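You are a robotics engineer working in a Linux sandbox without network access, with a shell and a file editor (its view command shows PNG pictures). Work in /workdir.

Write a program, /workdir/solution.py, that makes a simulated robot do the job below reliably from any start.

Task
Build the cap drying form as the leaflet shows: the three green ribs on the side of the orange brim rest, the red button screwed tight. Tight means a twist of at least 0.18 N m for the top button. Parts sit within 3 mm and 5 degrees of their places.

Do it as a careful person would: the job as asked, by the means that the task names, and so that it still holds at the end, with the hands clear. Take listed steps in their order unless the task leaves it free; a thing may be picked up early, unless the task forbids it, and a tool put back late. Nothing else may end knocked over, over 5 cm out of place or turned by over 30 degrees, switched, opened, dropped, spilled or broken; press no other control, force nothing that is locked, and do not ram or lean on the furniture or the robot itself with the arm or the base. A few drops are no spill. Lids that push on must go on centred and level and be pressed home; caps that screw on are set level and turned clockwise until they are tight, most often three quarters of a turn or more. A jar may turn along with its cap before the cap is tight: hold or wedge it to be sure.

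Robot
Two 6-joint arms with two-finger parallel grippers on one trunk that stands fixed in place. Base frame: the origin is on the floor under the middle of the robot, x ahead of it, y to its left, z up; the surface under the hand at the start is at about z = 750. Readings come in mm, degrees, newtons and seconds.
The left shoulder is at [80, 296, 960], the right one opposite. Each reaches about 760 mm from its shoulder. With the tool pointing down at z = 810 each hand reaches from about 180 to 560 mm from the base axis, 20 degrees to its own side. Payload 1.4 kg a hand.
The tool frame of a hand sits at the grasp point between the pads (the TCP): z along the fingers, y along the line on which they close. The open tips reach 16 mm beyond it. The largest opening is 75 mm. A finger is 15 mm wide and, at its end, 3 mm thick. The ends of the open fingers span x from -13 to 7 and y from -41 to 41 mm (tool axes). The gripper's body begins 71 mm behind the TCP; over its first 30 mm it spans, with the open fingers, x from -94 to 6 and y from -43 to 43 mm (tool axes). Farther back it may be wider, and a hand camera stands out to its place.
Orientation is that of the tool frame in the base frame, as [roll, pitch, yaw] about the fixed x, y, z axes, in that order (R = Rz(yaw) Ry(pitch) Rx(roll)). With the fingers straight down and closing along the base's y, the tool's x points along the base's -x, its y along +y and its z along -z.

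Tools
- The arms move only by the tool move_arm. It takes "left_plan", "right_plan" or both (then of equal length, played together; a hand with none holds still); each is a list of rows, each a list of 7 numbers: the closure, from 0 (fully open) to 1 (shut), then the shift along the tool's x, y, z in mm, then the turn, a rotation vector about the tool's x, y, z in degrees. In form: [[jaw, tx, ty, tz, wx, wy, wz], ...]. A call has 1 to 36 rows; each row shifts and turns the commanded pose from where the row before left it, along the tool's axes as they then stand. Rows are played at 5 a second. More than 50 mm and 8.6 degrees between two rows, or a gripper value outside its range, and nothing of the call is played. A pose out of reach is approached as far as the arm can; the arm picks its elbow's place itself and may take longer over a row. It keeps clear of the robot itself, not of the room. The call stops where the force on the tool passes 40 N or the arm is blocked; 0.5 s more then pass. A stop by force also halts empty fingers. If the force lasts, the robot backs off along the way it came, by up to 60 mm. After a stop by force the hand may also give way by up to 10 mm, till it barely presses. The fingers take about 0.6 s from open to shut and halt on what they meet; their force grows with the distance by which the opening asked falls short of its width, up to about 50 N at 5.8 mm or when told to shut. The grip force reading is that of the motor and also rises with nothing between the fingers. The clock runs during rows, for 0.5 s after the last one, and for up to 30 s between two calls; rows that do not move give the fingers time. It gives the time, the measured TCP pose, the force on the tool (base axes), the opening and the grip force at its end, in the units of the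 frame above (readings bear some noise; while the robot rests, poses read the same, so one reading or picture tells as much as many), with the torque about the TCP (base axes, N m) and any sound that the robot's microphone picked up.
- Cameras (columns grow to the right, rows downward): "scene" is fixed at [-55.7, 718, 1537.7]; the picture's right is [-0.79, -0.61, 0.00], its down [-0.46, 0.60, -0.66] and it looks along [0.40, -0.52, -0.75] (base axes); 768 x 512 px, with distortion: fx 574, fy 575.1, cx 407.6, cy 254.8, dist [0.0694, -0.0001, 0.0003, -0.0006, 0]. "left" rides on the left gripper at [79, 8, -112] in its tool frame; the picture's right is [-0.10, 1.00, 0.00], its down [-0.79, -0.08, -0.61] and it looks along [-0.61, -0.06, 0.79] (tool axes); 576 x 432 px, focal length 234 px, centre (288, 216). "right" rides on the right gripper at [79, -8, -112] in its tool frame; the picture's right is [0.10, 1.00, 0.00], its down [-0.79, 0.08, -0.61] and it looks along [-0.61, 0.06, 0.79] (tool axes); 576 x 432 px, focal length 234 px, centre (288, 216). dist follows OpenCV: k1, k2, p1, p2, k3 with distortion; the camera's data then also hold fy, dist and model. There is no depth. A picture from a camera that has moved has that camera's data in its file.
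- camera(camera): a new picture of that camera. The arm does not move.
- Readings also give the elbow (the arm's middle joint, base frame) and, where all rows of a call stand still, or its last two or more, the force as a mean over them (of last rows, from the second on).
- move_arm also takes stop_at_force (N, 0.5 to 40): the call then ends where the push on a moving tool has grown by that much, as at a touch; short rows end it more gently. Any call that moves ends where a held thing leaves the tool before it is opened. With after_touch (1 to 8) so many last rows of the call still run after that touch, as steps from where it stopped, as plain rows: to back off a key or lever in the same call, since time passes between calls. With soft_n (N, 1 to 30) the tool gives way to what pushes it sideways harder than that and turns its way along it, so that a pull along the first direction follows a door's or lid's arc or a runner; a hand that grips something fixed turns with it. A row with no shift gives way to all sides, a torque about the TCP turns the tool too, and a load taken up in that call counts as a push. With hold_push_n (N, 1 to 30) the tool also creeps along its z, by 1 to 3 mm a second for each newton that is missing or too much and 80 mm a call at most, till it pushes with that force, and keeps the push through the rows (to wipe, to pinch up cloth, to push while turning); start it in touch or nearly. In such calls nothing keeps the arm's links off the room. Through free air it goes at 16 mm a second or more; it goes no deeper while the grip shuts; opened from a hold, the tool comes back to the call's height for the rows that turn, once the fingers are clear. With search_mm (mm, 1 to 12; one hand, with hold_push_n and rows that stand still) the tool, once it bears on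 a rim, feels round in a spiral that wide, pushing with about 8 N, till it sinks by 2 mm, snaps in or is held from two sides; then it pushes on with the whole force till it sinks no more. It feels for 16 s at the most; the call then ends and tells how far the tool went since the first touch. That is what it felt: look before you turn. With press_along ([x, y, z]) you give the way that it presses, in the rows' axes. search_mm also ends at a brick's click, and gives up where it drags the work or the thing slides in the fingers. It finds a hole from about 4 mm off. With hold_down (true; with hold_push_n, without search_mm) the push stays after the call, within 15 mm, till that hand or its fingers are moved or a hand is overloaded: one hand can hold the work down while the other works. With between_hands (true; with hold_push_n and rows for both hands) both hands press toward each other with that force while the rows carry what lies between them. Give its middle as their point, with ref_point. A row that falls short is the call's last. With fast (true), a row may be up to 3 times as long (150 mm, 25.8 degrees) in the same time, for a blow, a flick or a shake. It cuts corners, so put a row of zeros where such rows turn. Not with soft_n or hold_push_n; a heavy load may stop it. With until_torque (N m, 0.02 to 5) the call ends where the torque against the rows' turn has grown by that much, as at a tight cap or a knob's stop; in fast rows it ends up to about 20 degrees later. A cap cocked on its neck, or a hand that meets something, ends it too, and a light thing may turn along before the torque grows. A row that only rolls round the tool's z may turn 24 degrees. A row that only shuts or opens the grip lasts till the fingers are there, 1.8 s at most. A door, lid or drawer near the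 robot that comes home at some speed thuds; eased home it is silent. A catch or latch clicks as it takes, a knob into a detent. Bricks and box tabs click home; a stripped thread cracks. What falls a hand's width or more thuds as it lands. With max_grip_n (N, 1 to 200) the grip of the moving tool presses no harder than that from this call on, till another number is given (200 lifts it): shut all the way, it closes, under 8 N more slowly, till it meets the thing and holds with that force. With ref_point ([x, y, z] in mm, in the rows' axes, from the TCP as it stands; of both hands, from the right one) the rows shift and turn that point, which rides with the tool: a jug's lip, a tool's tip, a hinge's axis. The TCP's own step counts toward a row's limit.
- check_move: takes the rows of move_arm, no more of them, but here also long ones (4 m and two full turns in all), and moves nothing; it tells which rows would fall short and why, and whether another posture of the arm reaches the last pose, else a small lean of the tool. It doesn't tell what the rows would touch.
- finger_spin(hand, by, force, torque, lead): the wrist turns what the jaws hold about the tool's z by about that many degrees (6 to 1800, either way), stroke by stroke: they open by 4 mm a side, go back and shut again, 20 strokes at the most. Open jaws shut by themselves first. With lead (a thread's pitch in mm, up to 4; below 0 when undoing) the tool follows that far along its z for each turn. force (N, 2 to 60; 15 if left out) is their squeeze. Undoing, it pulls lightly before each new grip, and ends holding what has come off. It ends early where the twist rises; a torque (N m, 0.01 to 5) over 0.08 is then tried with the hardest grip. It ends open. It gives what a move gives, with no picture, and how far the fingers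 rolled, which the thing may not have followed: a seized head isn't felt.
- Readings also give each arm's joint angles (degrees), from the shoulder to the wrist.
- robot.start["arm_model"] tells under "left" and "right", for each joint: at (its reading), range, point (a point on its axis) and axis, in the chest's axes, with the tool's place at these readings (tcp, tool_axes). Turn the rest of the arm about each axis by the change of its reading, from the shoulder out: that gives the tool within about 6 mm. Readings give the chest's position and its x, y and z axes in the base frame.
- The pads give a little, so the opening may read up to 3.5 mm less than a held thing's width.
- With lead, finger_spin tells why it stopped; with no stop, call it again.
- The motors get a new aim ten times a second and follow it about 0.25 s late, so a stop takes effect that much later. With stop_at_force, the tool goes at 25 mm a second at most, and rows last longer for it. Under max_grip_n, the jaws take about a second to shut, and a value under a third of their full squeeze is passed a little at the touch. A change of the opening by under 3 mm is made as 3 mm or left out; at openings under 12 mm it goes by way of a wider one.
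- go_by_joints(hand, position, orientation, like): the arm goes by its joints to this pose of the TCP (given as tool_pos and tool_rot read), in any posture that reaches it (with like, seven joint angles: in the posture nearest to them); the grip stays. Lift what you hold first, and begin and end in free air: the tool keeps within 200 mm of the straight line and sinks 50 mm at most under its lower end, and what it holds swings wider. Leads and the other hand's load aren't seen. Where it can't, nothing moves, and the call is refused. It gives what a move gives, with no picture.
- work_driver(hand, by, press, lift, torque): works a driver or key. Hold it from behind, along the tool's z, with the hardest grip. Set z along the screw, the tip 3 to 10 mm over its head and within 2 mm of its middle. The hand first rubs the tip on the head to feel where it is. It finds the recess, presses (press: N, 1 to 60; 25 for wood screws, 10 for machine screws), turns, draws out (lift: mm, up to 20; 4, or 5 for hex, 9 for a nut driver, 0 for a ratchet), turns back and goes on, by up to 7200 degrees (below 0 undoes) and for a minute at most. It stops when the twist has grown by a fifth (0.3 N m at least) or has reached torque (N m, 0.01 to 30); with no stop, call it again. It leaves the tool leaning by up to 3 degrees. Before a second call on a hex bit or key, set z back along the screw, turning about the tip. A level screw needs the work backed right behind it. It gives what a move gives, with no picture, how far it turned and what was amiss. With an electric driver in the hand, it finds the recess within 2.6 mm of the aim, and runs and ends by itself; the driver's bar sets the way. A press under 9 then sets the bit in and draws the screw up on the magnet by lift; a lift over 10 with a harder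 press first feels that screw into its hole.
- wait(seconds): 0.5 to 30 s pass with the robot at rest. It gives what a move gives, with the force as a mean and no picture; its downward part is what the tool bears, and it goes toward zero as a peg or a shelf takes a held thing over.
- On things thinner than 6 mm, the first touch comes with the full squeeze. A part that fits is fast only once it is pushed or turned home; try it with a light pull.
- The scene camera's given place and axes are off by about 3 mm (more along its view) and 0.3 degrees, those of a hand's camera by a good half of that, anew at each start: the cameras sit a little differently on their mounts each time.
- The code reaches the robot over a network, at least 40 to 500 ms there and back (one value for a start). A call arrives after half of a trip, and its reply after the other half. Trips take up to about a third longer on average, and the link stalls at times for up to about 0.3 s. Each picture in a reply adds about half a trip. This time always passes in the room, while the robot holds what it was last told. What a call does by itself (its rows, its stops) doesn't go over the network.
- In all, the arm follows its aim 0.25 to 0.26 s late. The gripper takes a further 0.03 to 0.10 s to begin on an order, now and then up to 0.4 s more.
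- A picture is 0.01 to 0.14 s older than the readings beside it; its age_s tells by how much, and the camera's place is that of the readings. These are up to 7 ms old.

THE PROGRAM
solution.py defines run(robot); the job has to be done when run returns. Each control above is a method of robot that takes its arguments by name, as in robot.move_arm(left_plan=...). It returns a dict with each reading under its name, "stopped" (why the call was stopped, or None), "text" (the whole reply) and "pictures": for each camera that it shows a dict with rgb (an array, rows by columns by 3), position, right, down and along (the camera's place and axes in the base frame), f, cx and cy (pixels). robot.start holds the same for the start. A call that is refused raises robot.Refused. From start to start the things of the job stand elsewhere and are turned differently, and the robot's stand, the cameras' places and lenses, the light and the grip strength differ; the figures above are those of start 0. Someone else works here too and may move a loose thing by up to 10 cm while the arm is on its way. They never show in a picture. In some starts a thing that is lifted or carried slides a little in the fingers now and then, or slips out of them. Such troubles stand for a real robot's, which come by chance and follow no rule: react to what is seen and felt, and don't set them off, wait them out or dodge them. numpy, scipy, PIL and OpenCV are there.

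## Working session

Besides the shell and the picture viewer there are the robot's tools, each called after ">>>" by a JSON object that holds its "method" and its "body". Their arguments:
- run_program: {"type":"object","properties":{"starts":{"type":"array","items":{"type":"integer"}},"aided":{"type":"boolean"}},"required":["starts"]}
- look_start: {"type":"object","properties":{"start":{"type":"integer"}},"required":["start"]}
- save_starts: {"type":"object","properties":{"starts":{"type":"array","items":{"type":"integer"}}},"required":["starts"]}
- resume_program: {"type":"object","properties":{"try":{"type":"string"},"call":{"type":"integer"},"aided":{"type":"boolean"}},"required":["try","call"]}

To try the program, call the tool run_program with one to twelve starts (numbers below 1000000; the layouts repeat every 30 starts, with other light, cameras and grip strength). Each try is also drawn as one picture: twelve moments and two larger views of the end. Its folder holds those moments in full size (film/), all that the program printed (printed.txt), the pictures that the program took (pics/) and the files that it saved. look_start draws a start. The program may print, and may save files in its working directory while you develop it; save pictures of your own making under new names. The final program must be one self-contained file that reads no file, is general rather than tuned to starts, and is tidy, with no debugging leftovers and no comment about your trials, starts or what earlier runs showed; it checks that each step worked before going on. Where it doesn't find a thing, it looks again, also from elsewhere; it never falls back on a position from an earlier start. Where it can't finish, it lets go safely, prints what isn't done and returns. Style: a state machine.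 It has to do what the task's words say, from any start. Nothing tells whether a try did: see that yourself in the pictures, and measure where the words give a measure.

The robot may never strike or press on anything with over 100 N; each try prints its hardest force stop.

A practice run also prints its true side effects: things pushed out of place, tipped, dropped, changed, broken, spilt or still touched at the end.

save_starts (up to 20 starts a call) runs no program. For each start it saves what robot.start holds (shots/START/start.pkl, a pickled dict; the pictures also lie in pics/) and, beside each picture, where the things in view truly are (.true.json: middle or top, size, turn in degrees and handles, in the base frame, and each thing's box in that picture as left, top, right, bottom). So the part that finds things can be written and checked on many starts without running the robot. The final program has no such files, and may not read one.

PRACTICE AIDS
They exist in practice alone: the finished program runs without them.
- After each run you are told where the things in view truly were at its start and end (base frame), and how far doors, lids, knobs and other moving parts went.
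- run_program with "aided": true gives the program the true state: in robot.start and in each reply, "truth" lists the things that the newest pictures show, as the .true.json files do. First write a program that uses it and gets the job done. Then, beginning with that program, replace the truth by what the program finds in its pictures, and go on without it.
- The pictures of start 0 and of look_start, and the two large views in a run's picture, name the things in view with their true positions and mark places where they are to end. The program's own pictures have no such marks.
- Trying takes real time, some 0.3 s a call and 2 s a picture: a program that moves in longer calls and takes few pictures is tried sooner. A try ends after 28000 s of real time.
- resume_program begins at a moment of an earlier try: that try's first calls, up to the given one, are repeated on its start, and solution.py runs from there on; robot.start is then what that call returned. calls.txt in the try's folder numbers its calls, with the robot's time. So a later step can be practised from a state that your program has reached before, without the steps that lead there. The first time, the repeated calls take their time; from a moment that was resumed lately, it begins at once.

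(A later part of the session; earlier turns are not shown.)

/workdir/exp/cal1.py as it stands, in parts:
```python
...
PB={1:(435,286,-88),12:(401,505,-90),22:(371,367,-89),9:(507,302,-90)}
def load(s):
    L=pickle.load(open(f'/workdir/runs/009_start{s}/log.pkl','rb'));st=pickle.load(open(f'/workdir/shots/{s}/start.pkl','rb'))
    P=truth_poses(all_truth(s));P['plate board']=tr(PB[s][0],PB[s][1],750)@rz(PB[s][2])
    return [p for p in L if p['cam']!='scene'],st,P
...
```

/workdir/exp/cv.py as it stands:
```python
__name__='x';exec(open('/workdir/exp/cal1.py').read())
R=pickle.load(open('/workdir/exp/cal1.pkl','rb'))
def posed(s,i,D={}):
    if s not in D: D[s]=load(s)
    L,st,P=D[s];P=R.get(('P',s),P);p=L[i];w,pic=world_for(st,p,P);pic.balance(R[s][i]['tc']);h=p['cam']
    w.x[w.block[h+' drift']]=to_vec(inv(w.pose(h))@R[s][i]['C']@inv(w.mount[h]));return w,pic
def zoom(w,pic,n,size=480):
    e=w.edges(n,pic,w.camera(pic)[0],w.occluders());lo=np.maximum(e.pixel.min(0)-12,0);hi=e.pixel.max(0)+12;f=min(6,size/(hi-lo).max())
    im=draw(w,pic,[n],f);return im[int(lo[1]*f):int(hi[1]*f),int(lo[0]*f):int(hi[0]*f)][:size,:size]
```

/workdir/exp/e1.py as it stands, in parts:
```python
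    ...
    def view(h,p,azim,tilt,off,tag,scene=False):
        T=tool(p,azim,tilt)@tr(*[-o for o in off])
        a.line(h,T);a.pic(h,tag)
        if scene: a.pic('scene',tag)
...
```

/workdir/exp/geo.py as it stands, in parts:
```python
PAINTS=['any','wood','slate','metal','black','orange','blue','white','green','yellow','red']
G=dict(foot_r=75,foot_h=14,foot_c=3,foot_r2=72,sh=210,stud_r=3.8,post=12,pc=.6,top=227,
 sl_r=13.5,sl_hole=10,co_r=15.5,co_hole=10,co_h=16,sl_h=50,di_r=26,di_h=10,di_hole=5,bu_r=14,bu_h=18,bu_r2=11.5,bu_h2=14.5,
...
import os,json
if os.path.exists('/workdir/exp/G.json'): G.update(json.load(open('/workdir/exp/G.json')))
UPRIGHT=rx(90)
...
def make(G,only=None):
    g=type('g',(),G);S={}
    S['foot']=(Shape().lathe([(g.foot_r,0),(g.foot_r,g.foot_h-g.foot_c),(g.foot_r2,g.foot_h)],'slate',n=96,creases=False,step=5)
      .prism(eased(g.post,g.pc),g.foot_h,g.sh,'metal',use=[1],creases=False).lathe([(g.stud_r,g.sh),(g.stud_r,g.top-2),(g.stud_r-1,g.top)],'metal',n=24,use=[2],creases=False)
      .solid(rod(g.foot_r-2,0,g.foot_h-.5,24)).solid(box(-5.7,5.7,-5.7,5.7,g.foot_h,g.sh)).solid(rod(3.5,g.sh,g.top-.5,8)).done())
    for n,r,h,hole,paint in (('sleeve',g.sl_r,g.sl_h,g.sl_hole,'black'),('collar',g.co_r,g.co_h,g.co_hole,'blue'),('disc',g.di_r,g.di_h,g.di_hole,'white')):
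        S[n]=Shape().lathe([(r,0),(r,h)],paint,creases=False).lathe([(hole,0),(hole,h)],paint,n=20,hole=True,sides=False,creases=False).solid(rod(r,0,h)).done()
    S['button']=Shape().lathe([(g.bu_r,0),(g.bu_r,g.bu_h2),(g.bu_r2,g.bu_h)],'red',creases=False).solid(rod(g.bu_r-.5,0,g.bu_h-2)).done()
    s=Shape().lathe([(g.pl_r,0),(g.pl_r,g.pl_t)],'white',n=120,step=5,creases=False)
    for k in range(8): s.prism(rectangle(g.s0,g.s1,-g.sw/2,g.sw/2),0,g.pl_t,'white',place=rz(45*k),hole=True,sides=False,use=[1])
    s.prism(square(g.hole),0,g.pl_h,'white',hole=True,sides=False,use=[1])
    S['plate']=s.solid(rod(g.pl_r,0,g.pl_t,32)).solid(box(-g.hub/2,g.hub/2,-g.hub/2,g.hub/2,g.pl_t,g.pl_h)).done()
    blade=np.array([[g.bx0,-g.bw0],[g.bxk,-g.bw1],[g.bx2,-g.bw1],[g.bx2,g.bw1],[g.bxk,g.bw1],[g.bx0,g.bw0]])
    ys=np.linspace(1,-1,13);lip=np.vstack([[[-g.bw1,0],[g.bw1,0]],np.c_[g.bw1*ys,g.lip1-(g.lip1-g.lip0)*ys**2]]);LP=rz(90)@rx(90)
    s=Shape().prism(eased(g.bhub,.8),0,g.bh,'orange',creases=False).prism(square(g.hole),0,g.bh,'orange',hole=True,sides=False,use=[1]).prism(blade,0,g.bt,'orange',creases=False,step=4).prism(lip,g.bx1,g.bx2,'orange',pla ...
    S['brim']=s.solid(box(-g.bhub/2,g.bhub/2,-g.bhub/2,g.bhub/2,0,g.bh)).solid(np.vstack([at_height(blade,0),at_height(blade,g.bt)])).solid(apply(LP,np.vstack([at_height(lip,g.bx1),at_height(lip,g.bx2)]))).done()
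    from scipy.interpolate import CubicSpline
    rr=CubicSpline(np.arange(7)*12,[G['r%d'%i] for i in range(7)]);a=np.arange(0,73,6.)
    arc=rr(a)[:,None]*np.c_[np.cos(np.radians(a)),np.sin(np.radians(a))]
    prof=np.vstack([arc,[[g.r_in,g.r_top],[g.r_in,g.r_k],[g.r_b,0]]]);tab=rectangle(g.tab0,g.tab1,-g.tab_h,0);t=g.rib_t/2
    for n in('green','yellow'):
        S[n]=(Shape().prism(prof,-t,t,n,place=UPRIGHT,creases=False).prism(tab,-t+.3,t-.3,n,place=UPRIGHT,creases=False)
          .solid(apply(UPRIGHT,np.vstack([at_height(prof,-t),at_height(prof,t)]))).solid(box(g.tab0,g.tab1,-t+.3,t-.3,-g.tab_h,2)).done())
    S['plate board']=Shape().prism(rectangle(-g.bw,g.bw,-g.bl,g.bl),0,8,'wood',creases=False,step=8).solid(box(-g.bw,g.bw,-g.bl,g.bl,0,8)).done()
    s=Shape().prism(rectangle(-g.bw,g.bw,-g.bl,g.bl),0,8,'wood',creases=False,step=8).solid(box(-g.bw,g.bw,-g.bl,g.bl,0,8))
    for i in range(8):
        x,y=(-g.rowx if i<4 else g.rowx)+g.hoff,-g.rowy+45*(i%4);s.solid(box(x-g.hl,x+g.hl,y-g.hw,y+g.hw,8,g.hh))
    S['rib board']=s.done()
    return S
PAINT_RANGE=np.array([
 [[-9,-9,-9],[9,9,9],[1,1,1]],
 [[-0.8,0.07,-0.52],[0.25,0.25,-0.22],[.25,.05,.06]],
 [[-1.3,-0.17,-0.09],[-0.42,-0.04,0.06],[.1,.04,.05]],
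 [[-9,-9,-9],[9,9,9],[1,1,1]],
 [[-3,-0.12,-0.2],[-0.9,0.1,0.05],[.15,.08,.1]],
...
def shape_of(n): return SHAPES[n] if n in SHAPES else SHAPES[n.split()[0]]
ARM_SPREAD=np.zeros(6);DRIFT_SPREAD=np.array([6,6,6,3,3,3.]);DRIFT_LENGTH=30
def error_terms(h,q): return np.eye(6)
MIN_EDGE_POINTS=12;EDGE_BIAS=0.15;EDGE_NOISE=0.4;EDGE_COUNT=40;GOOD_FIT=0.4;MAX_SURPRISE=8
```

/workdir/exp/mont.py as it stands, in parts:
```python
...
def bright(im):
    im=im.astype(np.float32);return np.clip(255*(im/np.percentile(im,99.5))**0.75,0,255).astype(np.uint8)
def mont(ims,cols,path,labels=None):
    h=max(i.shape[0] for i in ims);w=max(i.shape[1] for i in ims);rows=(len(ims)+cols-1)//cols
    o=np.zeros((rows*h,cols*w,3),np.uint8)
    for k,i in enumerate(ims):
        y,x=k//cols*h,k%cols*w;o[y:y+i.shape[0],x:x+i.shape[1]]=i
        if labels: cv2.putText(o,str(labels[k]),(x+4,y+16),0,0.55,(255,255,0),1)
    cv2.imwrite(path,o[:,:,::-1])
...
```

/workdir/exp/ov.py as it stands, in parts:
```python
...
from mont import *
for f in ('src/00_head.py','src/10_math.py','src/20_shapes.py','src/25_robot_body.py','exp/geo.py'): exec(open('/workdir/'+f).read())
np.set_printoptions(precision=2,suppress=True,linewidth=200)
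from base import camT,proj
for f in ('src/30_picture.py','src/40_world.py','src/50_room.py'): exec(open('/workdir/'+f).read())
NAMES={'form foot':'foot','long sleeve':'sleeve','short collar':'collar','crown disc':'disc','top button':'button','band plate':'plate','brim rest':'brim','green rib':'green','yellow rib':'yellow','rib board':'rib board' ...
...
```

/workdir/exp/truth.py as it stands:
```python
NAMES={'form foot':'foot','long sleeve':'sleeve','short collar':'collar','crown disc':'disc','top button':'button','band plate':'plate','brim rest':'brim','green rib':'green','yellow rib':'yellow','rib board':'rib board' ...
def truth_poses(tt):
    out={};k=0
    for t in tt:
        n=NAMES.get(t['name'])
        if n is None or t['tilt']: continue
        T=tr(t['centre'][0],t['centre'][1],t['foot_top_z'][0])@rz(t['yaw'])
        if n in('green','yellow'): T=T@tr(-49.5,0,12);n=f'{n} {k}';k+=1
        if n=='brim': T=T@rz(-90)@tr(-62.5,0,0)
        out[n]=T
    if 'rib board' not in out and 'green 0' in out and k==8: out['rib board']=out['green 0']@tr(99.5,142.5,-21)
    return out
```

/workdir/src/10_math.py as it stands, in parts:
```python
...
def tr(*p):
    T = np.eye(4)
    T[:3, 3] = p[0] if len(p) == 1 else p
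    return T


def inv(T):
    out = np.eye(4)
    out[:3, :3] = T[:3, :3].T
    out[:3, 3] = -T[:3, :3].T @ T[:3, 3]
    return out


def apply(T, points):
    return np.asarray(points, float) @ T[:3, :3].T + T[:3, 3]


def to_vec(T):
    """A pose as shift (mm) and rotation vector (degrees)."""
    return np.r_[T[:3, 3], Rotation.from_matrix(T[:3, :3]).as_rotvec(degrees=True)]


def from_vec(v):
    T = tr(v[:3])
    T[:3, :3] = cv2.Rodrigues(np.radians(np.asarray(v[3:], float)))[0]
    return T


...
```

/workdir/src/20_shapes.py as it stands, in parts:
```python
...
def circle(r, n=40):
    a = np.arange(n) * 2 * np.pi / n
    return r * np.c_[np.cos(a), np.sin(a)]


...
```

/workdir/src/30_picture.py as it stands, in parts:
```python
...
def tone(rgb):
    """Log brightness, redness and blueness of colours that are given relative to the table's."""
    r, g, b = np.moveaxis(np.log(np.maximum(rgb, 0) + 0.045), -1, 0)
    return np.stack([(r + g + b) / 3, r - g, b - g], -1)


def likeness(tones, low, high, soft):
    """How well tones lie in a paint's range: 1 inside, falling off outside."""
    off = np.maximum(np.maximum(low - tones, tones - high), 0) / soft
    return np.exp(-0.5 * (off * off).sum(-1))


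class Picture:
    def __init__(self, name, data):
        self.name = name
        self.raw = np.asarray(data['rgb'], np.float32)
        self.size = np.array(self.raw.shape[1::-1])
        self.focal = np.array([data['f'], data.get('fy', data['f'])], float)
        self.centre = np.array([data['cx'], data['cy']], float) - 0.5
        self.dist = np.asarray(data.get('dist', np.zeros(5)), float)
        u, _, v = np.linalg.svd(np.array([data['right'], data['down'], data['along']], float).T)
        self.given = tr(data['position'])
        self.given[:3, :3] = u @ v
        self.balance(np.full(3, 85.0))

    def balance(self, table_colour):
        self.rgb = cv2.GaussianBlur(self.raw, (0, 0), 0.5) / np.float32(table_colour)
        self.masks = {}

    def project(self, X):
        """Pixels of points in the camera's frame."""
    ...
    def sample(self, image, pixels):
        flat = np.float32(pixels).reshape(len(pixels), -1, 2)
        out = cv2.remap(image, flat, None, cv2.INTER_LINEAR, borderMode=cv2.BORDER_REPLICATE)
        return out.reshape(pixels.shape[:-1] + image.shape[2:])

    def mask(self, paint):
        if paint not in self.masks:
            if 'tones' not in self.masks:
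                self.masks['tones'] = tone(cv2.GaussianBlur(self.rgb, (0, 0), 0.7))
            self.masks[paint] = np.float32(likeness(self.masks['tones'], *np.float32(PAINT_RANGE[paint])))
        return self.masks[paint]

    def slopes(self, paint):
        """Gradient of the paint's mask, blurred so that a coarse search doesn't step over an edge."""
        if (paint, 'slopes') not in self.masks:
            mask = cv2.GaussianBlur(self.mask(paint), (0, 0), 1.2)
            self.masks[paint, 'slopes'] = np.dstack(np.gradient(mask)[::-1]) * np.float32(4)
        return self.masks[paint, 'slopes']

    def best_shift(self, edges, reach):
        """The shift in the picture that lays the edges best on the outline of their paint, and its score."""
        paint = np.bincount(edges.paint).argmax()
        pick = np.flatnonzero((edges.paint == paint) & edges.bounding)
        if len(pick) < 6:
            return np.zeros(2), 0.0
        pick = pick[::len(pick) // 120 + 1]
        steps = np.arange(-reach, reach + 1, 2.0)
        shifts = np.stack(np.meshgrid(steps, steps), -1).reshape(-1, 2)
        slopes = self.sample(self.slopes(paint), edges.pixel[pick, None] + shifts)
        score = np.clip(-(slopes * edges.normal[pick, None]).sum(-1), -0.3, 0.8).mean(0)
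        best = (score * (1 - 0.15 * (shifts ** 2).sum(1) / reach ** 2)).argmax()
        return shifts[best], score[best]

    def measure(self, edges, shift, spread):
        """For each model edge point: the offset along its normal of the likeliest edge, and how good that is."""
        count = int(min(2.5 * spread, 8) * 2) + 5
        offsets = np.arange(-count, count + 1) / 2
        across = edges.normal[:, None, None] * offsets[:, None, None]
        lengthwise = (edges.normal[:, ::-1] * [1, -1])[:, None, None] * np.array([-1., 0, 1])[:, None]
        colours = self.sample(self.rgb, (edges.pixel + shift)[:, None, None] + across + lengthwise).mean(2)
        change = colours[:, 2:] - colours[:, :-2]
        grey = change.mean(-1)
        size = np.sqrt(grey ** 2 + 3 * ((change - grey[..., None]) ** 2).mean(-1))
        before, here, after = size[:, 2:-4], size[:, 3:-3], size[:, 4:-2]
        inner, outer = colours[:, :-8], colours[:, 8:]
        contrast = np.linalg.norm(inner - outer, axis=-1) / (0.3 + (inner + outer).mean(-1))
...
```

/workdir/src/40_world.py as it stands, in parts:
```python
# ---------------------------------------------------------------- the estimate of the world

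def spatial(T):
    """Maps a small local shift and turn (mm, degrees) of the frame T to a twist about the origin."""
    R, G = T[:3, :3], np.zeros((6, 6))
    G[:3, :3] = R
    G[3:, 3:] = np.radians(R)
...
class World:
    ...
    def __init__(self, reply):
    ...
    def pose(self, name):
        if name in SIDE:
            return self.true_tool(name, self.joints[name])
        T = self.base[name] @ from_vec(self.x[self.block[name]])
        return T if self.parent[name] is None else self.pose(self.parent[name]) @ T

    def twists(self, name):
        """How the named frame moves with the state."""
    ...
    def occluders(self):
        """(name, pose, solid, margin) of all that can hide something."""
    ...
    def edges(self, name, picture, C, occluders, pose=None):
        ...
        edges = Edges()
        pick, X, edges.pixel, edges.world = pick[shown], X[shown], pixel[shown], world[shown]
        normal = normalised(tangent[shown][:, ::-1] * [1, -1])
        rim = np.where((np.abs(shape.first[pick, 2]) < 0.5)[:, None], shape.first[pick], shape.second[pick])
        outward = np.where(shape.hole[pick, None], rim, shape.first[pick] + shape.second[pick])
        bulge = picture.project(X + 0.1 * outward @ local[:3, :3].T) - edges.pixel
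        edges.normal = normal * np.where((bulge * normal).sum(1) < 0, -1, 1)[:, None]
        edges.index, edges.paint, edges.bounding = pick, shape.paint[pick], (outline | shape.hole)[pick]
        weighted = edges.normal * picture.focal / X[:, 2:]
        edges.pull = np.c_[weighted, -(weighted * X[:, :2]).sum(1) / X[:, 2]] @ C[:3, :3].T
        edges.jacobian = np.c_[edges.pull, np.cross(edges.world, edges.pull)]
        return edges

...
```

View /workdir/v/a.png

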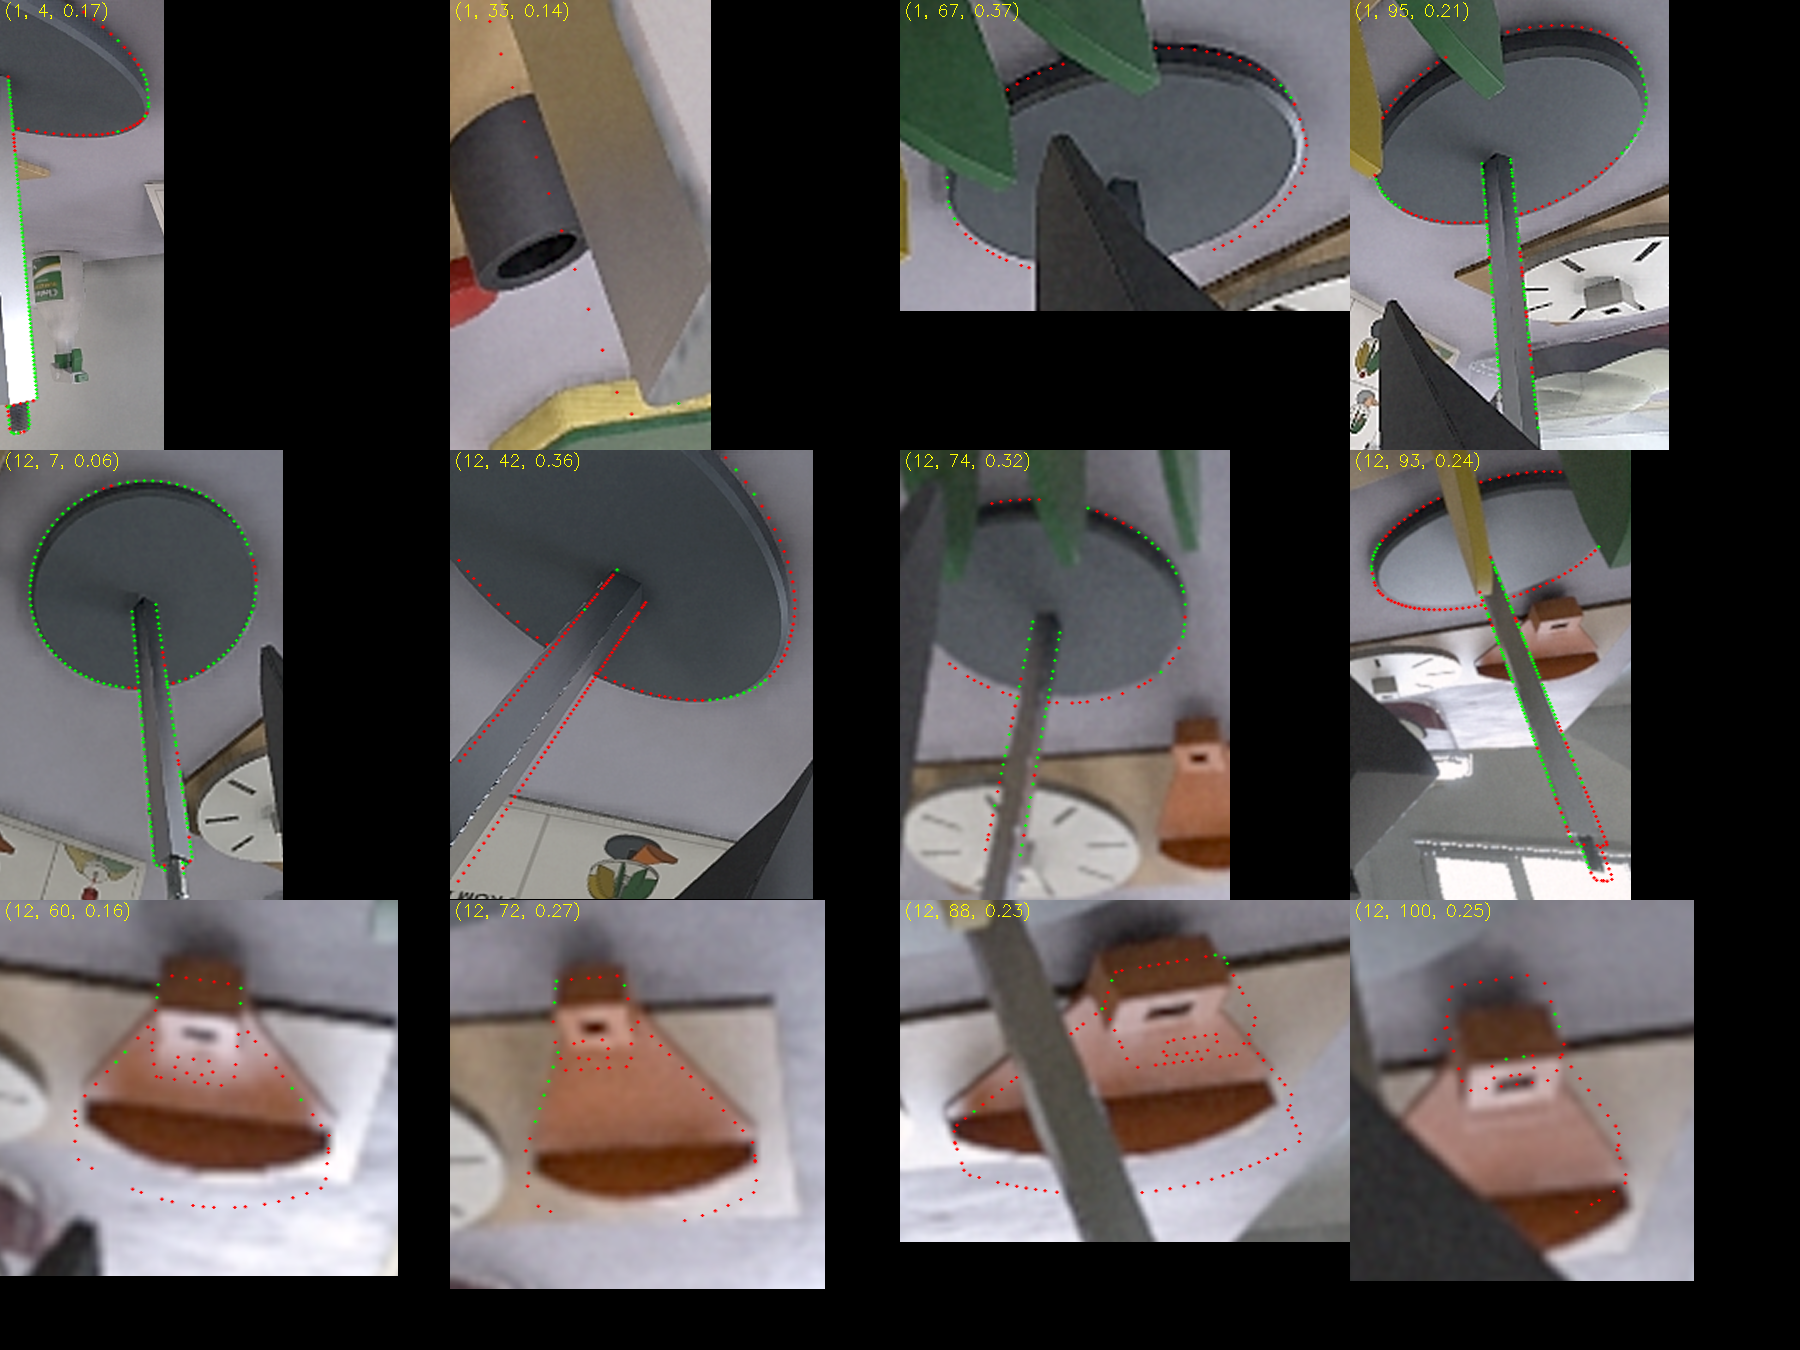

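```bash
cd /workdir; python3 - <<'E'
s=open('src/30_picture.py').read()
a=s.index("    def mask(self, paint):")
s=s[:a]+'''    def mask(self, paint):
        if paint not in self.masks:
            self.masks[paint] = np.float32(likeness(self.tones, *np.float32(PAINT_RANGE[paint])))
        return self.masks[paint]

    def cues(self, paint):
        """Per pixel: the edges' direction (as a doubled angle) and the slope of the paint's mask."""
        if (paint, 'cues') not in self.masks:
            mask = cv2.GaussianBlur(self.mask(paint), (0, 0), 1.2)
            self.masks[paint, 'cues'] = np.dstack([self.grain, *(4 * slope for slope in np.gradient(mask)[::-1])])
        return self.masks[paint, 'cues']

    def best_shifts(self, edges, reach, warps, count):
        """The displacements of the edge points, each a shift plus one of the warps, that fit the picture best."""
        pick = np.arange(len(edges.index))[::len(edges.index) // 100 + 1]
        paint, normal = np.bincount(edges.paint).argmax(), edges.normal[pick]
        painted = (edges.bounding & (edges.paint == paint))[pick, None]
        steps = np.arange(-reach, reach + 1, 2.0)
        shifts = np.stack(np.meshgrid(steps, steps), -1).reshape(-1, 2)
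        scores = []
        for warp in warps:
            cues = self.sample(self.cues(paint), (edges.pixel + warp)[pick, None] + shifts)
            direction = np.einsum('ijk,ik->ij', cues[..., :2], doubled(normal)).clip(0) ** 2
            colour = np.einsum('ijk,ik->ij', cues[..., 2:], -normal * painted).clip(-0.3, 0.8)
            scores.append((direction + 0.6 * colour).mean(0) * (1 - 0.2 * (shifts ** 2).sum(1) / reach ** 2))
        scores, found = np.array(scores), []
        top = scores.max()
        while len(found) < count and scores.max() >= 0.8 * top > 0:
            w, k = np.unravel_index(scores.argmax(), scores.shape)
            found.append(warps[w] + shifts[k])
            scores[:, np.linalg.norm(shifts - shifts[k], axis=1) < 5] = -1
        return found

    def measure(self, edges, shift, spread):
        """For each model edge point: the offset along its normal of the likeliest edge, and how good that is."""
        count = int(min(2.5 * spread, 8) * 2) + 5
        offsets = np.arange(-count, count + 1) / 2
        across = (edges.pixel + shift)[:, None] + edges.normal[:, None] * offsets[:, None]
        lengthwise = (edges.normal[:, ::-1] * [1, -1])[:, None, None] * np.array([-1., 0, 1])[:, None]
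        colours = self.sample(self.rgb, across[:, :, None] + lengthwise).mean(2)
        change = colours[:, 2:] - colours[:, :-2]
        grey = change.mean(-1)
        size = np.sqrt(grey ** 2 + 3 * ((change - grey[..., None]) ** 2).mean(-1))
        before, here, after = size[:, 2:-4], size[:, 3:-3], size[:, 4:-2]
        direction = np.einsum('ijk,ik->ij', self.sample(self.grain, across[:, 4:-4]), doubled(edges.normal))
        low, high, soft = np.moveaxis(PAINT_RANGE[edges.paint][:, :, None], 1, 0)
        own, beyond = (likeness(tone(side), low, high, soft) for side in (colours[:, :-8], colours[:, 8:]))
        coloured = (edges.bounding & (edges.paint != PAINTS.index('metal')))[:, None]
        quality = (np.clip(1.4 * direction - 0.2, 0, 1) * ((here >= before) & (here > after))
                   * np.where(coloured, (0.4 + 0.6 * own) * (1 - 0.5 * beyond), 0.7))
        offsets = offsets[4:-4]
        strength = np.sqrt(here / (here.max(1, keepdims=True) + 1e-6))
        best = (quality * strength * np.exp(-0.5 * (offsets / spread) ** 2)).argmax(1)
        rows = np.arange(len(best))
        a, b, c = before[rows, best], here[rows, best], after[rows, best]
        fine = np.clip(0.25 * (a - c) / np.minimum(a - 2 * b + c, -1e-6), -0.3, 0.3)
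        return offsets[best] + fine + (edges.normal * shift).sum(1), quality[rows, best] * (strength[rows, best] > 0.3)

'''
s=s.replace('''        self.masks = {}
''','''        self.tones, self.masks = tone(cv2.GaussianBlur(self.rgb, (0, 0), 0.7)), {}
        dy, dx = np.gradient(self.tones, axis=(0, 1))
        xx, yy, xy = (cv2.GaussianBlur((a * b).sum(-1), (0, 0), 1.0) for a, b in ((dx, dx), (dy, dy), (dx, dy)))
        self.grain = np.dstack([xx - yy, 2 * xy]) / (xx + yy + 0.02 ** 2)[..., None]
''')
s=s.replace('''class Picture:''','''def doubled(normal):
    return np.c_[normal[:, 0] ** 2 - normal[:, 1] ** 2, 2 * normal[:, 0] * normal[:, 1]]


class Picture:''')
s=s.replace('''    def __init__(self, name, data):''','''    def __init__(self, name, data, table_colour=None):''')
s=s.replace('''        self.balance(np.full(3, 85.0))
''','''        if table_colour is not None:
            self.balance(table_colour)
''')
open('src/30_picture.py','w').write(s)

s=open('src/40_world.py').read()
a=s.index("        weighted = edges.normal * picture.focal")
s=s[:a]+'''        flow = np.stack([np.c_[np.tile(axis, (len(X), 1)), -(X[:, :2] @ axis) / X[:, 2]] / X[:, 2:] @ C[:3, :3].T
                         for axis in np.diag(picture.focal)], 1)
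        edges.flow = np.dstack([flow, np.cross(edges.world[:, None], flow)])
        edges.jacobian = np.einsum('ij,ijk->ik', edges.normal, edges.flow)
        return edges

    def starts(self, picture, edges, G):
        """Likely displacements of the edge points, from a coarse search as wide as the estimate's doubt."""
        values, vectors = np.linalg.eigh(G @ self.P @ G.T)
        modes = edges.flow @ (vectors * np.sqrt(values.clip(0)))
        doubt = np.sqrt((modes ** 2).sum(-1)).max()
        if doubt < 1.2:
            return [np.zeros(2)], doubt
        u, sizes, _ = np.linalg.svd((modes - modes.mean(0)).reshape(-1, 6), full_matrices=False)
        warps = [np.zeros_like(edges.pixel)]
        for mode in (u * sizes).T[:2].reshape(2, -1, 2):
            size = np.sqrt((mode ** 2).sum(1).mean())
            if size > 1.2:
                warps = [warp + share * mode for warp in warps
                         for share in ((0, -0.8, 0.8, -1.7, 1.7) if size > 3 else (0, -1.3, 1.3))]
        reach = 2 * math.ceil(min(3 * np.sqrt((modes.mean(0) ** 2).sum(-1)).max() + 1, 44) / 2)
        return picture.best_shifts(edges, reach, warps, 3), doubt

    def refine(self, picture, name, edges, shift, spreads):
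        """Fits the edges from one start. Returns (score, surprise, state, loss of covariance), changing nothing."""
        start, camera = self.x.copy(), self.camera(picture)[1]
        for spread in spreads:
            offset, quality = picture.measure(edges, shift, spread)
            G = self.twists(name) - camera
            J = np.c_[edges.jacobian, edges.bounding]
            target = offset + edges.jacobian @ G @ (self.x - start)
            miss = offset - (edges.normal * shift).sum(1)
            PG = self.P @ G.T
            prior = np.pad(G @ PG, (0, 1))
            prior[6, 6] = EDGE_BIAS ** 2
            for scale in (spread, 0.5 * spread, 0.4 * spread):
                weight = quality / (1 + (miss / scale) ** 2) ** 2
                weight = weight / EDGE_NOISE ** 2 / (1 + weight.sum() / EDGE_COUNT)
                H = J.T @ (weight[:, None] * J)
                gain = np.linalg.solve(np.eye(7) + H @ prior, np.c_[H, J.T @ (weight * target)])
                miss = target - J @ prior @ gain[:, 7]
            score = float((np.minimum(quality / 0.25, 1) * np.exp(-0.5 * (miss / 0.7) ** 2)).mean())
            self.x = start + PG @ gain[:6, 7]
            C, camera = self.camera(picture)
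            edges, shift = self.edges(name, picture, C, self.occluders()), np.zeros(2)
            if len(edges.index) < MIN_EDGE_POINTS:
                score = 0.0
                break
        state, self.x = self.x, start
        surprise = math.sqrt(max(gain[:6, 7] @ prior[:6, :6] @ gain[:6, 7], 0))
        return score, surprise, state, PG @ gain[:6, :6] @ PG.T

    def match(self, picture, name, good=GOOD_FIT):
        """Fits a thing to the picture and updates the estimate if it fits. Returns the share of its edges found,
        or None if too little of it is in view."""
        C, camera = self.camera(picture)
        edges = self.edges(name, picture, C, self.occluders())
        if len(edges.index) < MIN_EDGE_POINTS:
            return None
        shifts, doubt = self.starts(picture, edges, self.twists(name) - camera)
        spreads = (3.0, 2.0, 1.5, 1.0, 1.0) if doubt > 2.5 else (1.5, 1.0, 1.0)
        fits = [self.refine(picture, name, edges, shift, spreads) for shift in shifts]
        fits = [fit for fit in fits if fit[1] < MAX_SURPRISE]
        if not fits:
            return 0.0
        score, self.surprise, state, loss = max(fits, key=lambda fit: fit[0] - 0.005 * fit[1] ** 2)
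        if score >= good:
            self.x, self.P = state, self.P - (loss + loss.T) / 2
        return score

'''
s=s.replace("# ---------------------------------------------------------------- the estimate of the world\n","""# ---------------------------------------------------------------- the estimate of the world

MIN_EDGE_POINTS, GOOD_FIT, MAX_SURPRISE = 12, 0.5, 6.0
EDGE_NOISE, EDGE_BIAS, EDGE_COUNT = 0.4, 0.15, 40

""")
open('src/40_world.py','w').write(s)
s=open('exp/geo.py').read()
s=s.replace("MIN_EDGE_POINTS=12;EDGE_BIAS=0.15;EDGE_NOISE=0.4;EDGE_COUNT=40;GOOD_FIT=0.4;MAX_SURPRISE=8\n","")
s=s.replace("foot_h=14,foot_c=3,foot_r2=72","foot_h=13,foot_c=2.5,foot_r2=72.5,foot_r0=74,foot_b=1.5").replace("[(g.foot_r,0),(g.foot_r,g.foot_h","[(g.foot_r0,0),(g.foot_r,g.foot_b),(g.foot_r,g.foot_h")
s=s.replace("DRIFT_SPREAD=np.array([6,6,6,3,3,3.])","DRIFT_SPREAD=np.array([5,5,5,2,2,2.])")
open('exp/geo.py','w').write(s)
E
export OMP_NUM_THREADS=1 OPENBLAS_NUM_THREADS=1; time python3 exp/cal1.py | sed -n 9,12p
```

```text
plate 76 [0.78 0.8 ]; brim 54 [0.43 0.65]; foot 106 [0.71 0.8 ]; plate board 88 [0.79 0.91]; rib board 111 [0.52 0.77]; green 0 44 [0.48 0.78]; yellow 5 36 [0.42 0.77]; yellow 4 31 [0.44 0.81]; green 1 46 [0.62 0.76]; yellow 6 50 [0.42 0.73]; yellow 7 65 [0.51 0.73]; sleeve 97 [0.5  0.86]; collar 66 [0.67 0.89]; disc 97 [0.24 0.87]; green 2 74 [0.57 0.72]; yellow 3 97 [0.57 0.73]; button 63 [0.66 0.82]; 
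plate 80 [0.3  0.52]; plate board 80 [0.51 0.76]; foot 83 [0.5 0.7]; collar 95 [0.44 0.9 ]; rib board 106 [0.2  0.78]; sleeve 96 [0.49 0.84]; brim 66 [0.27 0.53]; disc 89 [0.18 0.83]; green 0 55 [0.63 0.8 ]; green 1 59 [0.52 0.74]; green 2 82 [0.38 0.62]; yellow 3 88 [0.61 0.74]; yellow 4 52 [0.56 0.79]; yellow 5 65 [0.61 0.72]; yellow 6 66 [0.54 0.72]; yellow 7 90 [0.44 0.74]; button 85 [0.29 0.85]; 
plate 83 [0.38 0.78]; brim 55 [0.4  0.58]; foot 77 [0.46 0.77]; plate board 89 [0.6  0.85]; rib board 86 [0.48 0.8 ]; green 0 34 [0.41 0.73]; green 1 52 [0.   0.62]; yellow 5 30 [0.48 0.77]; yellow 4 25 [0.51 0.72]; sleeve 82 [0.22 0.81]; green 2 54 [0.3 0.6]; yellow 6 41 [0.08 0.76]; button 56 [0.18 0.77]; disc 75 [0.23 0.84]; collar 41 [0.74 0.89]; yellow 3 65 [0.24 0.68]; yellow 7 57 [0.11 0.68]; 
brim 59 [0.43 0.63]; plate 90 [0.57 0.79]; foot 105 [0.71 0.84]; plate board 91 [0.75 0.89]; sleeve 57 [0.61 0.87]; collar 56 [0.47 0.77]; disc 80 [0.55 0.83]; green 0 58 [0.55 0.75]; green 1 72 [0.48 0.72]; green 2 81 [0.52 0.73]; yellow 3 82 [0.49 0.73]; yellow 4 55 [0.49 0.75]; yellow 5 59 [0.46 0.74]; yellow 6 75 [0.52 0.73]; yellow 7 76 [0.53 0.7 ]; button 61 [0.34 0.66]; rib board 106 [0.67 0.83]; 
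real	1m21.808s
user	2m31.315s
sys	0m1.792s
```

```bash
cd /workdir; cat > exp/ba.py <<'E'
exec(open('/workdir/exp/cv.py').read())
import copy
FIX={'top','sl_h','co_h','di_h','bu_h','pl_h','bl','bw','hl','hw','hh','rowx','rowy','hoff','rmid','tab0','tab1','tab_h','post','lip1','bx0'}-{'top','lip1','bl','bw','sl_h','co_h','di_h','bu_h','pl_h','post'}
K=[k for k in G if k not in FIX];G0=dict(G)
D={s:load(s) for s in PB};names=list(D[1][2])
for s in PB: R.setdefault(('P',s),dict(D[s][2]))
def derivs():
    base=make(G);out={n:np.zeros((len(base[n].points),3,len(K))) for n in base}
    for j,k in enumerate(K):
        for eps in (1e-4,-1e-4):
            S=make({**G,k:G[k]+eps})
            if all(len(S[n].points)==len(base[n].points) for n in S): break
        for n in S:
            if len(S[n].points)==len(base[n].points): out[n][:,:,j]=(S[n].points-base[n].points)/eps
    return base,out
NG=len(K)+len(PAINTS)
def work(arg):
    s,spread=arg;L=D[s][0];N=NG+6*len(names);H=np.zeros((N,N));b=np.zeros(N);back=[];stat={}
    for i,p in enumerate(L):
        w,pic=posed(s,i);C=w.camera(pic)[0];oc=w.occluders();Js=[];Jc=[];rs=[];ws=[];tot=[]
        for m,n in enumerate(names):
            e=w.edges(n,pic,C,oc)
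            if len(e.index)<12: continue
            off,q=pic.measure(e,np.zeros(2),spread);T=w.pose(n);key=n if n in SHAPES else n.split()[0]
            J=np.zeros((len(off),N));J[:,:len(K)]=np.einsum('ij,ijk->ik',e.jacobian[:,:3]@T[:3,:3],DER[key][e.index])
            J[np.arange(len(off)),len(K)+e.paint]=e.bounding;off=off-BIAS[e.paint]*e.bounding
            J[:,NG+6*m:NG+6*m+6]=e.jacobian@spatial(T)
            dist=np.linalg.norm(e.world-C[:3,3],axis=1)
            wt=q/(1+(off/(.6*spread))**2)**2/.4**2*np.clip(260/dist,0,1)**2;wt/=1+wt.sum()*.16/60
            sc=np.minimum(q/.25,1)*np.exp(-.5*(off/.7)**2);tot.append(sc)
            if dist.mean()<330: stat.setdefault(key,[]).append(sc.mean())
            Js.append(J);Jc.append(-e.jacobian@spatial(C));rs.append(off);ws.append(wt)
        if not rs: back.append(None);continue
        J,A,r,wt=map(np.concatenate,(Js,Jc,rs,ws));quality=np.concatenate(tot).mean()
        Hc=A.T@(wt[:,None]*A)+np.diag([.02]*3+[.3]*3);X=A.T@(wt[:,None]*J);bc=A.T@(wt*r);Hi=np.linalg.inv(Hc)
        if quality>.5: H+=J.T@(wt[:,None]*J)-X.T@Hi@X;b+=J.T@(wt*r)-X.T@Hi@bc
        back.append((Hi@bc,Hi@X*(quality>.5),Hi,quality))
    return H,b,back,stat
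BIAS=R.get('bias',np.zeros(len(PAINTS)))
for it,spread in enumerate(map(float,sys.argv[1:])):
    SHAPES,DER=derivs()
    with Pool(2) as pool: res=pool.map(work,[(s,spread) for s in PB])
    n6=6*len(names);N=NG+4*n6;H=np.zeros((N,N));b=np.zeros(N)
    for j,k in enumerate(K): sg=.15 if k in('sl_h','co_h','di_h','bu_h','pl_h','post','top') else 2;H[j,j]+=1/sg**2;b[j]+=(G0[k]-G[k])/sg**2 if sg<1 else 0
    for j in range(len(K),NG): H[j,j]+=1/.1**2;b[j]-=BIAS[j-len(K)]/.1**2
    for a,(s,r) in enumerate(zip(PB,res)):
        I=np.r_[:NG,NG+a*n6+np.arange(n6)];H[np.ix_(I,I)]+=r[0];b[I]+=r[1]
        for m,n in enumerate(names):
            sg=np.array([.3,.3,.05,.05,.05,.3]);
            if n[:2] in('gr','ye'): sg=np.array([.4,.3,.2,.3,.2,.3])
            if n=='brim': sg[:2]=1
            if n in('sleeve','collar','disc','button'): sg[5]=.01
            I=NG+a*n6+6*m+np.arange(6);H[I,I]+=1/sg**2;b[I]-=to_vec(inv(D[s][2][n])@R['P',s][n])/sg**2
    x=np.linalg.solve(H,b);sd=np.sqrt(np.diag(np.linalg.inv(H)))
    for j,k in enumerate(K): G[k]+=float(x[j])
    BIAS=BIAS+x[len(K):NG];R['bias']=BIAS
    for a,(s,r) in enumerate(zip(PB,res)):
        y=x[np.r_[:NG,NG+a*n6+np.arange(n6)]]
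        for m,n in enumerate(names): R['P',s][n]=R['P',s][n]@from_vec(y[NG+6*m:NG+6*m+6])
        for i,bk in enumerate(r[2]):
            if bk: R[s][i].update(C=R[s][i]['C']@from_vec(bk[0]-bk[1]@y),cov=bk[2],quality=bk[3])
    st={}
    for r in res:
        for k,v in r[3].items(): st.setdefault(k,[]).extend(v)
    print({k:round(float(np.median(v)),2) for k,v in st.items()})
print(', '.join(f'{k}={G[k]:.2f}±{sd[j]:.2f}' for j,k in enumerate(K)));print(dict(zip(PAINTS,BIAS.round(2).tolist())))
print('good',[sum(r.get('quality',0)>.55 for r in R[s]) for s in PB])
for n in ('brim','green 0','yellow 5','foot'): print(n,[to_vec(inv(D[s][2][n])@R['P',s][n]).round(1).tolist() for s in PB])
json.dump(G,open('/workdir/exp/G.json','w'));pickle.dump(R,open('/workdir/exp/cal1.pkl','wb'))
E
export OMP_NUM_THREADS=1 OPENBLAS_NUM_THREADS=1; time python3 exp/ba.py 3 2.5 2 1.5 1.2 1
```

```text
Traceback (most recent call last):
  File "/workdir/exp/ba.py", line 42, in <module>
    with Pool(2) as pool: res=pool.map(work,[(s,spread) for s in PB])
                              ~~~~~~~~^^^^^^^^^^^^^^^^^^^^^^^^^^^^^^^
    return self._map_async(func, iterable, mapstar, chunksize).get()
           ~~~~~~~~~~~~~~~~~~~~~~~~~~~~~~~~~~~~~~~~~~~~~~~~~~~~~~~^^
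    raise self._value
    put(task)
    ~~~^^^^^^
    self._send_bytes(_ForkingPickler.dumps(obj))
                     ~~~~~~~~~~~~~~~~~~~~~^^^^^
    cls(buf, protocol).dump(obj)
    ~~~~~~~~~~~~~~~~~~~~~~~^^^^^
_pickle.PicklingError: Can't pickle <function work at 0x7fd244d43f60>: import of module 'x' failed

real	0m7.159s
user	0m6.252s
sys	0m0.619s
```

```bash
cd /workdir; sed -i "s/^import copy/__name__='__main__'/" exp/ba.py; export OMP_NUM_THREADS=1 OPENBLAS_NUM_THREADS=1; time python3 exp/ba.py 3 2.5 2 1.5 1.2 1
```

```text
{'brim': 0.43, 'plate': 0.72, 'foot': 0.64, 'plate board': 0.7, 'disc': 0.67, 'green': 0.54, 'yellow': 0.59, 'sleeve': 0.77, 'collar': 0.84, 'button': 0.69, 'rib board': 0.7}
{'brim': 0.71, 'plate': 0.91, 'foot': 0.7, 'plate board': 0.87, 'disc': 0.82, 'green': 0.65, 'yellow': 0.84, 'sleeve': 0.92, 'collar': 0.92, 'button': 0.92, 'rib board': 0.82}
{'brim': 0.8, 'foot': 0.8, 'plate': 0.93, 'plate board': 0.89, 'disc': 0.86, 'green': 0.65, 'yellow': 0.88, 'sleeve': 0.93, 'collar': 0.93, 'button': 0.93, 'rib board': 0.83}
{'brim': 0.82, 'plate': 0.93, 'foot': 0.82, 'plate board': 0.9, 'disc': 0.9, 'green': 0.67, 'yellow': 0.91, 'sleeve': 0.93, 'collar': 0.93, 'button': 0.93, 'rib board': 0.84}
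{'brim': 0.82, 'plate': 0.94, 'foot': 0.82, 'plate board': 0.9, 'disc': 0.91, 'green': 0.68, 'yellow': 0.9, 'sleeve': 0.94, 'collar': 0.93, 'button': 0.94, 'rib board': 0.85}
{'brim': 0.83, 'plate': 0.94, 'foot': 0.82, 'plate board': 0.9, 'disc': 0.91, 'green': 0.69, 'yellow': 0.91, 'sleeve': 0.94, 'collar': 0.93, 'button': 0.94, 'rib board': 0.85}
foot_r=75.10±0.03, foot_h=16.06±0.10, foot_c=3.38±0.10, foot_r2=71.96±0.12, foot_r0=71.75±0.25, foot_b=1.75±0.05, sh=209.10±0.09, stud_r=3.55±0.03, post=11.54±0.02, pc=-0.14±0.01, top=227.14±0.08, sl_r=13.92±0.02, sl_hole=9.62±0.04, co_r=15.99±0.03, co_hole=9.44±0.03, co_h=15.46±0.04, sl_h=49.32±0.04, di_r=25.84±0.02, di_h=9.50±0.04, di_hole=4.71±0.03, bu_r=13.79±0.03, bu_h=17.66±0.13, bu_r2=8.83±0.23, bu_h2=14.30±0.05, pl_r=88.95±0.03, pl_t=12.08±0.03, s0=50.15±0.03, s1=81.79±0.04, sw=6.25±0.03, hub=28.00±2.00, pl_h=36.08±0.04, hole=12.23±0.04, bhub=29.40±0.04, bh=21.54±0.04, bt=3.65±0.07, bw0=13.64±0.04, bxk=125.09±0.12, bx1=132.74±0.07, bw1=55.86±0.04, bx2=138.43±0.06, lip0=15.82±0.10, lip1=32.21±0.09, r_in=13.97±0.08, r_top=91.96±0.04, r_k=66.11±0.06, r_b=37.11±0.08, r0=84.03±0.10, r1=85.52±0.08, r2=87.77±0.08, r3=90.90±0.08, r4=94.39±0.07, r5=96.95±0.06, r6=96.23±0.05, rib_t=5.88±0.01, bl=162.23±0.04, bw=99.64±0.03
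{'any': 0.0, 'wood': -0.25, 'slate': -0.18, 'metal': 0.1, 'black': -0.2, 'orange': -0.21, 'blue': -0.26, 'white': 0.04, 'green': 0.23, 'yellow': -0.13, 'red': -0.21}
good [np.int64(115), np.int64(104), np.int64(108), np.int64(112)]
brim [[1.3, 0.2, 0.1, -0.0, -0.0, -0.1], [0.8, -0.3, 0.0, -0.0, 0.1, 0.3], [1.3, -0.4, 0.1, -0.0, 0.1, 0.3], [0.7, -0.0, 0.1, -0.0, -0.1, 0.1]]
green 0 [[0.4, 0.1, -0.1, -0.1, 0.1, 0.1], [0.8, 0.3, 0.3, -0.0, 0.1, -0.0], [0.6, 0.1, 0.0, 0.0, 0.1, -0.2], [0.6, 0.1, 0.1, 0.0, 0.3, -0.3]]
yellow 5 [[-0.4, 0.0, -0.3, -0.1, -0.0, 0.1], [-0.1, -0.4, -0.3, -0.2, -0.3, 0.0], [-0.5, 0.1, -0.1, 0.0, 0.1, 0.0], [-0.4, -0.2, -0.1, -0.1, 0.1, 0.1]]
foot [[-0.2, 0.3, -0.0, 0.1, 0.0, 0.7], [-0.3, 0.2, 0.0, 0.0, 0.0, -0.1], [0.5, -0.3, -0.0, -0.0, -0.0, 0.4], [0.1, 0.1, 0.0, 0.0, 0.0, 0.0]]
real	2m21.037s
user	3m51.847s
sys	0m3.180s
```

```bash
cd /workdir; cat > /tmp/a.py <<'E'
exec(open('/workdir/exp/cv.py').read())
def rect(w,pic,T,x0,x1,y0,y1,f=5):
    xs,ys=np.meshgrid(np.arange(x0,x1,1/f),np.arange(y1,y0,-1/f));P=np.stack([xs,ys,0*xs],-1)
    px=np.float32(pic.project(apply(inv(w.camera(pic)[0])@T,P)))
    im=cv2.remap(bright(pic.raw),px,None,cv2.INTER_CUBIC)
    for x in range(0,x1,10):
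        for y in range(-10,y1,10): cv2.circle(im,(int((x-x0)*f),int((y1-y)*f)),1,(255,0,255),-1)
        cv2.putText(im,str(x),(int((x-x0)*f)-8,12),0,.4,(0,255,255))
    for y in range(-10,y1,10): cv2.putText(im,str(y),(0,int((y1-y)*f)+4),0,.4,(0,255,255))
    for p in SHAPES['green'].points[::2]: cv2.circle(im,(int((p[0]-x0)*f),int((y1-p[2])*f)),1,(255,255,255),-1)
    return im
c=[]
for s in (1,9):
    for i,r in enumerate(R[s]):
        e=apply(inv(R['P',s]['green 0']@tr(50,0,46)),r['C'][:3,3]);v=apply(inv(r['C'])@R['P',s]['green 0'],[50,0,46])
        if r.get('quality',0)>.6 and v[2]>0 and abs(v[0]/v[2])<1 and -.7<v[1]/v[2]<-.1: c.append((-abs(e[1])/np.linalg.norm(e)**2,s,i,np.sign(e[1])))
ims=[]
for _,s,i,sg in sorted(c)[:3]:
    w,pic=posed(s,i);ims.append(rect(w,pic,w.pose('green 0')@tr(0,3*sg,0)@UPRIGHT,0,100,-15,105))
mont(ims,3,'v/a.png')
E
python3 /tmp/a.py
```

```text
(no output)
```

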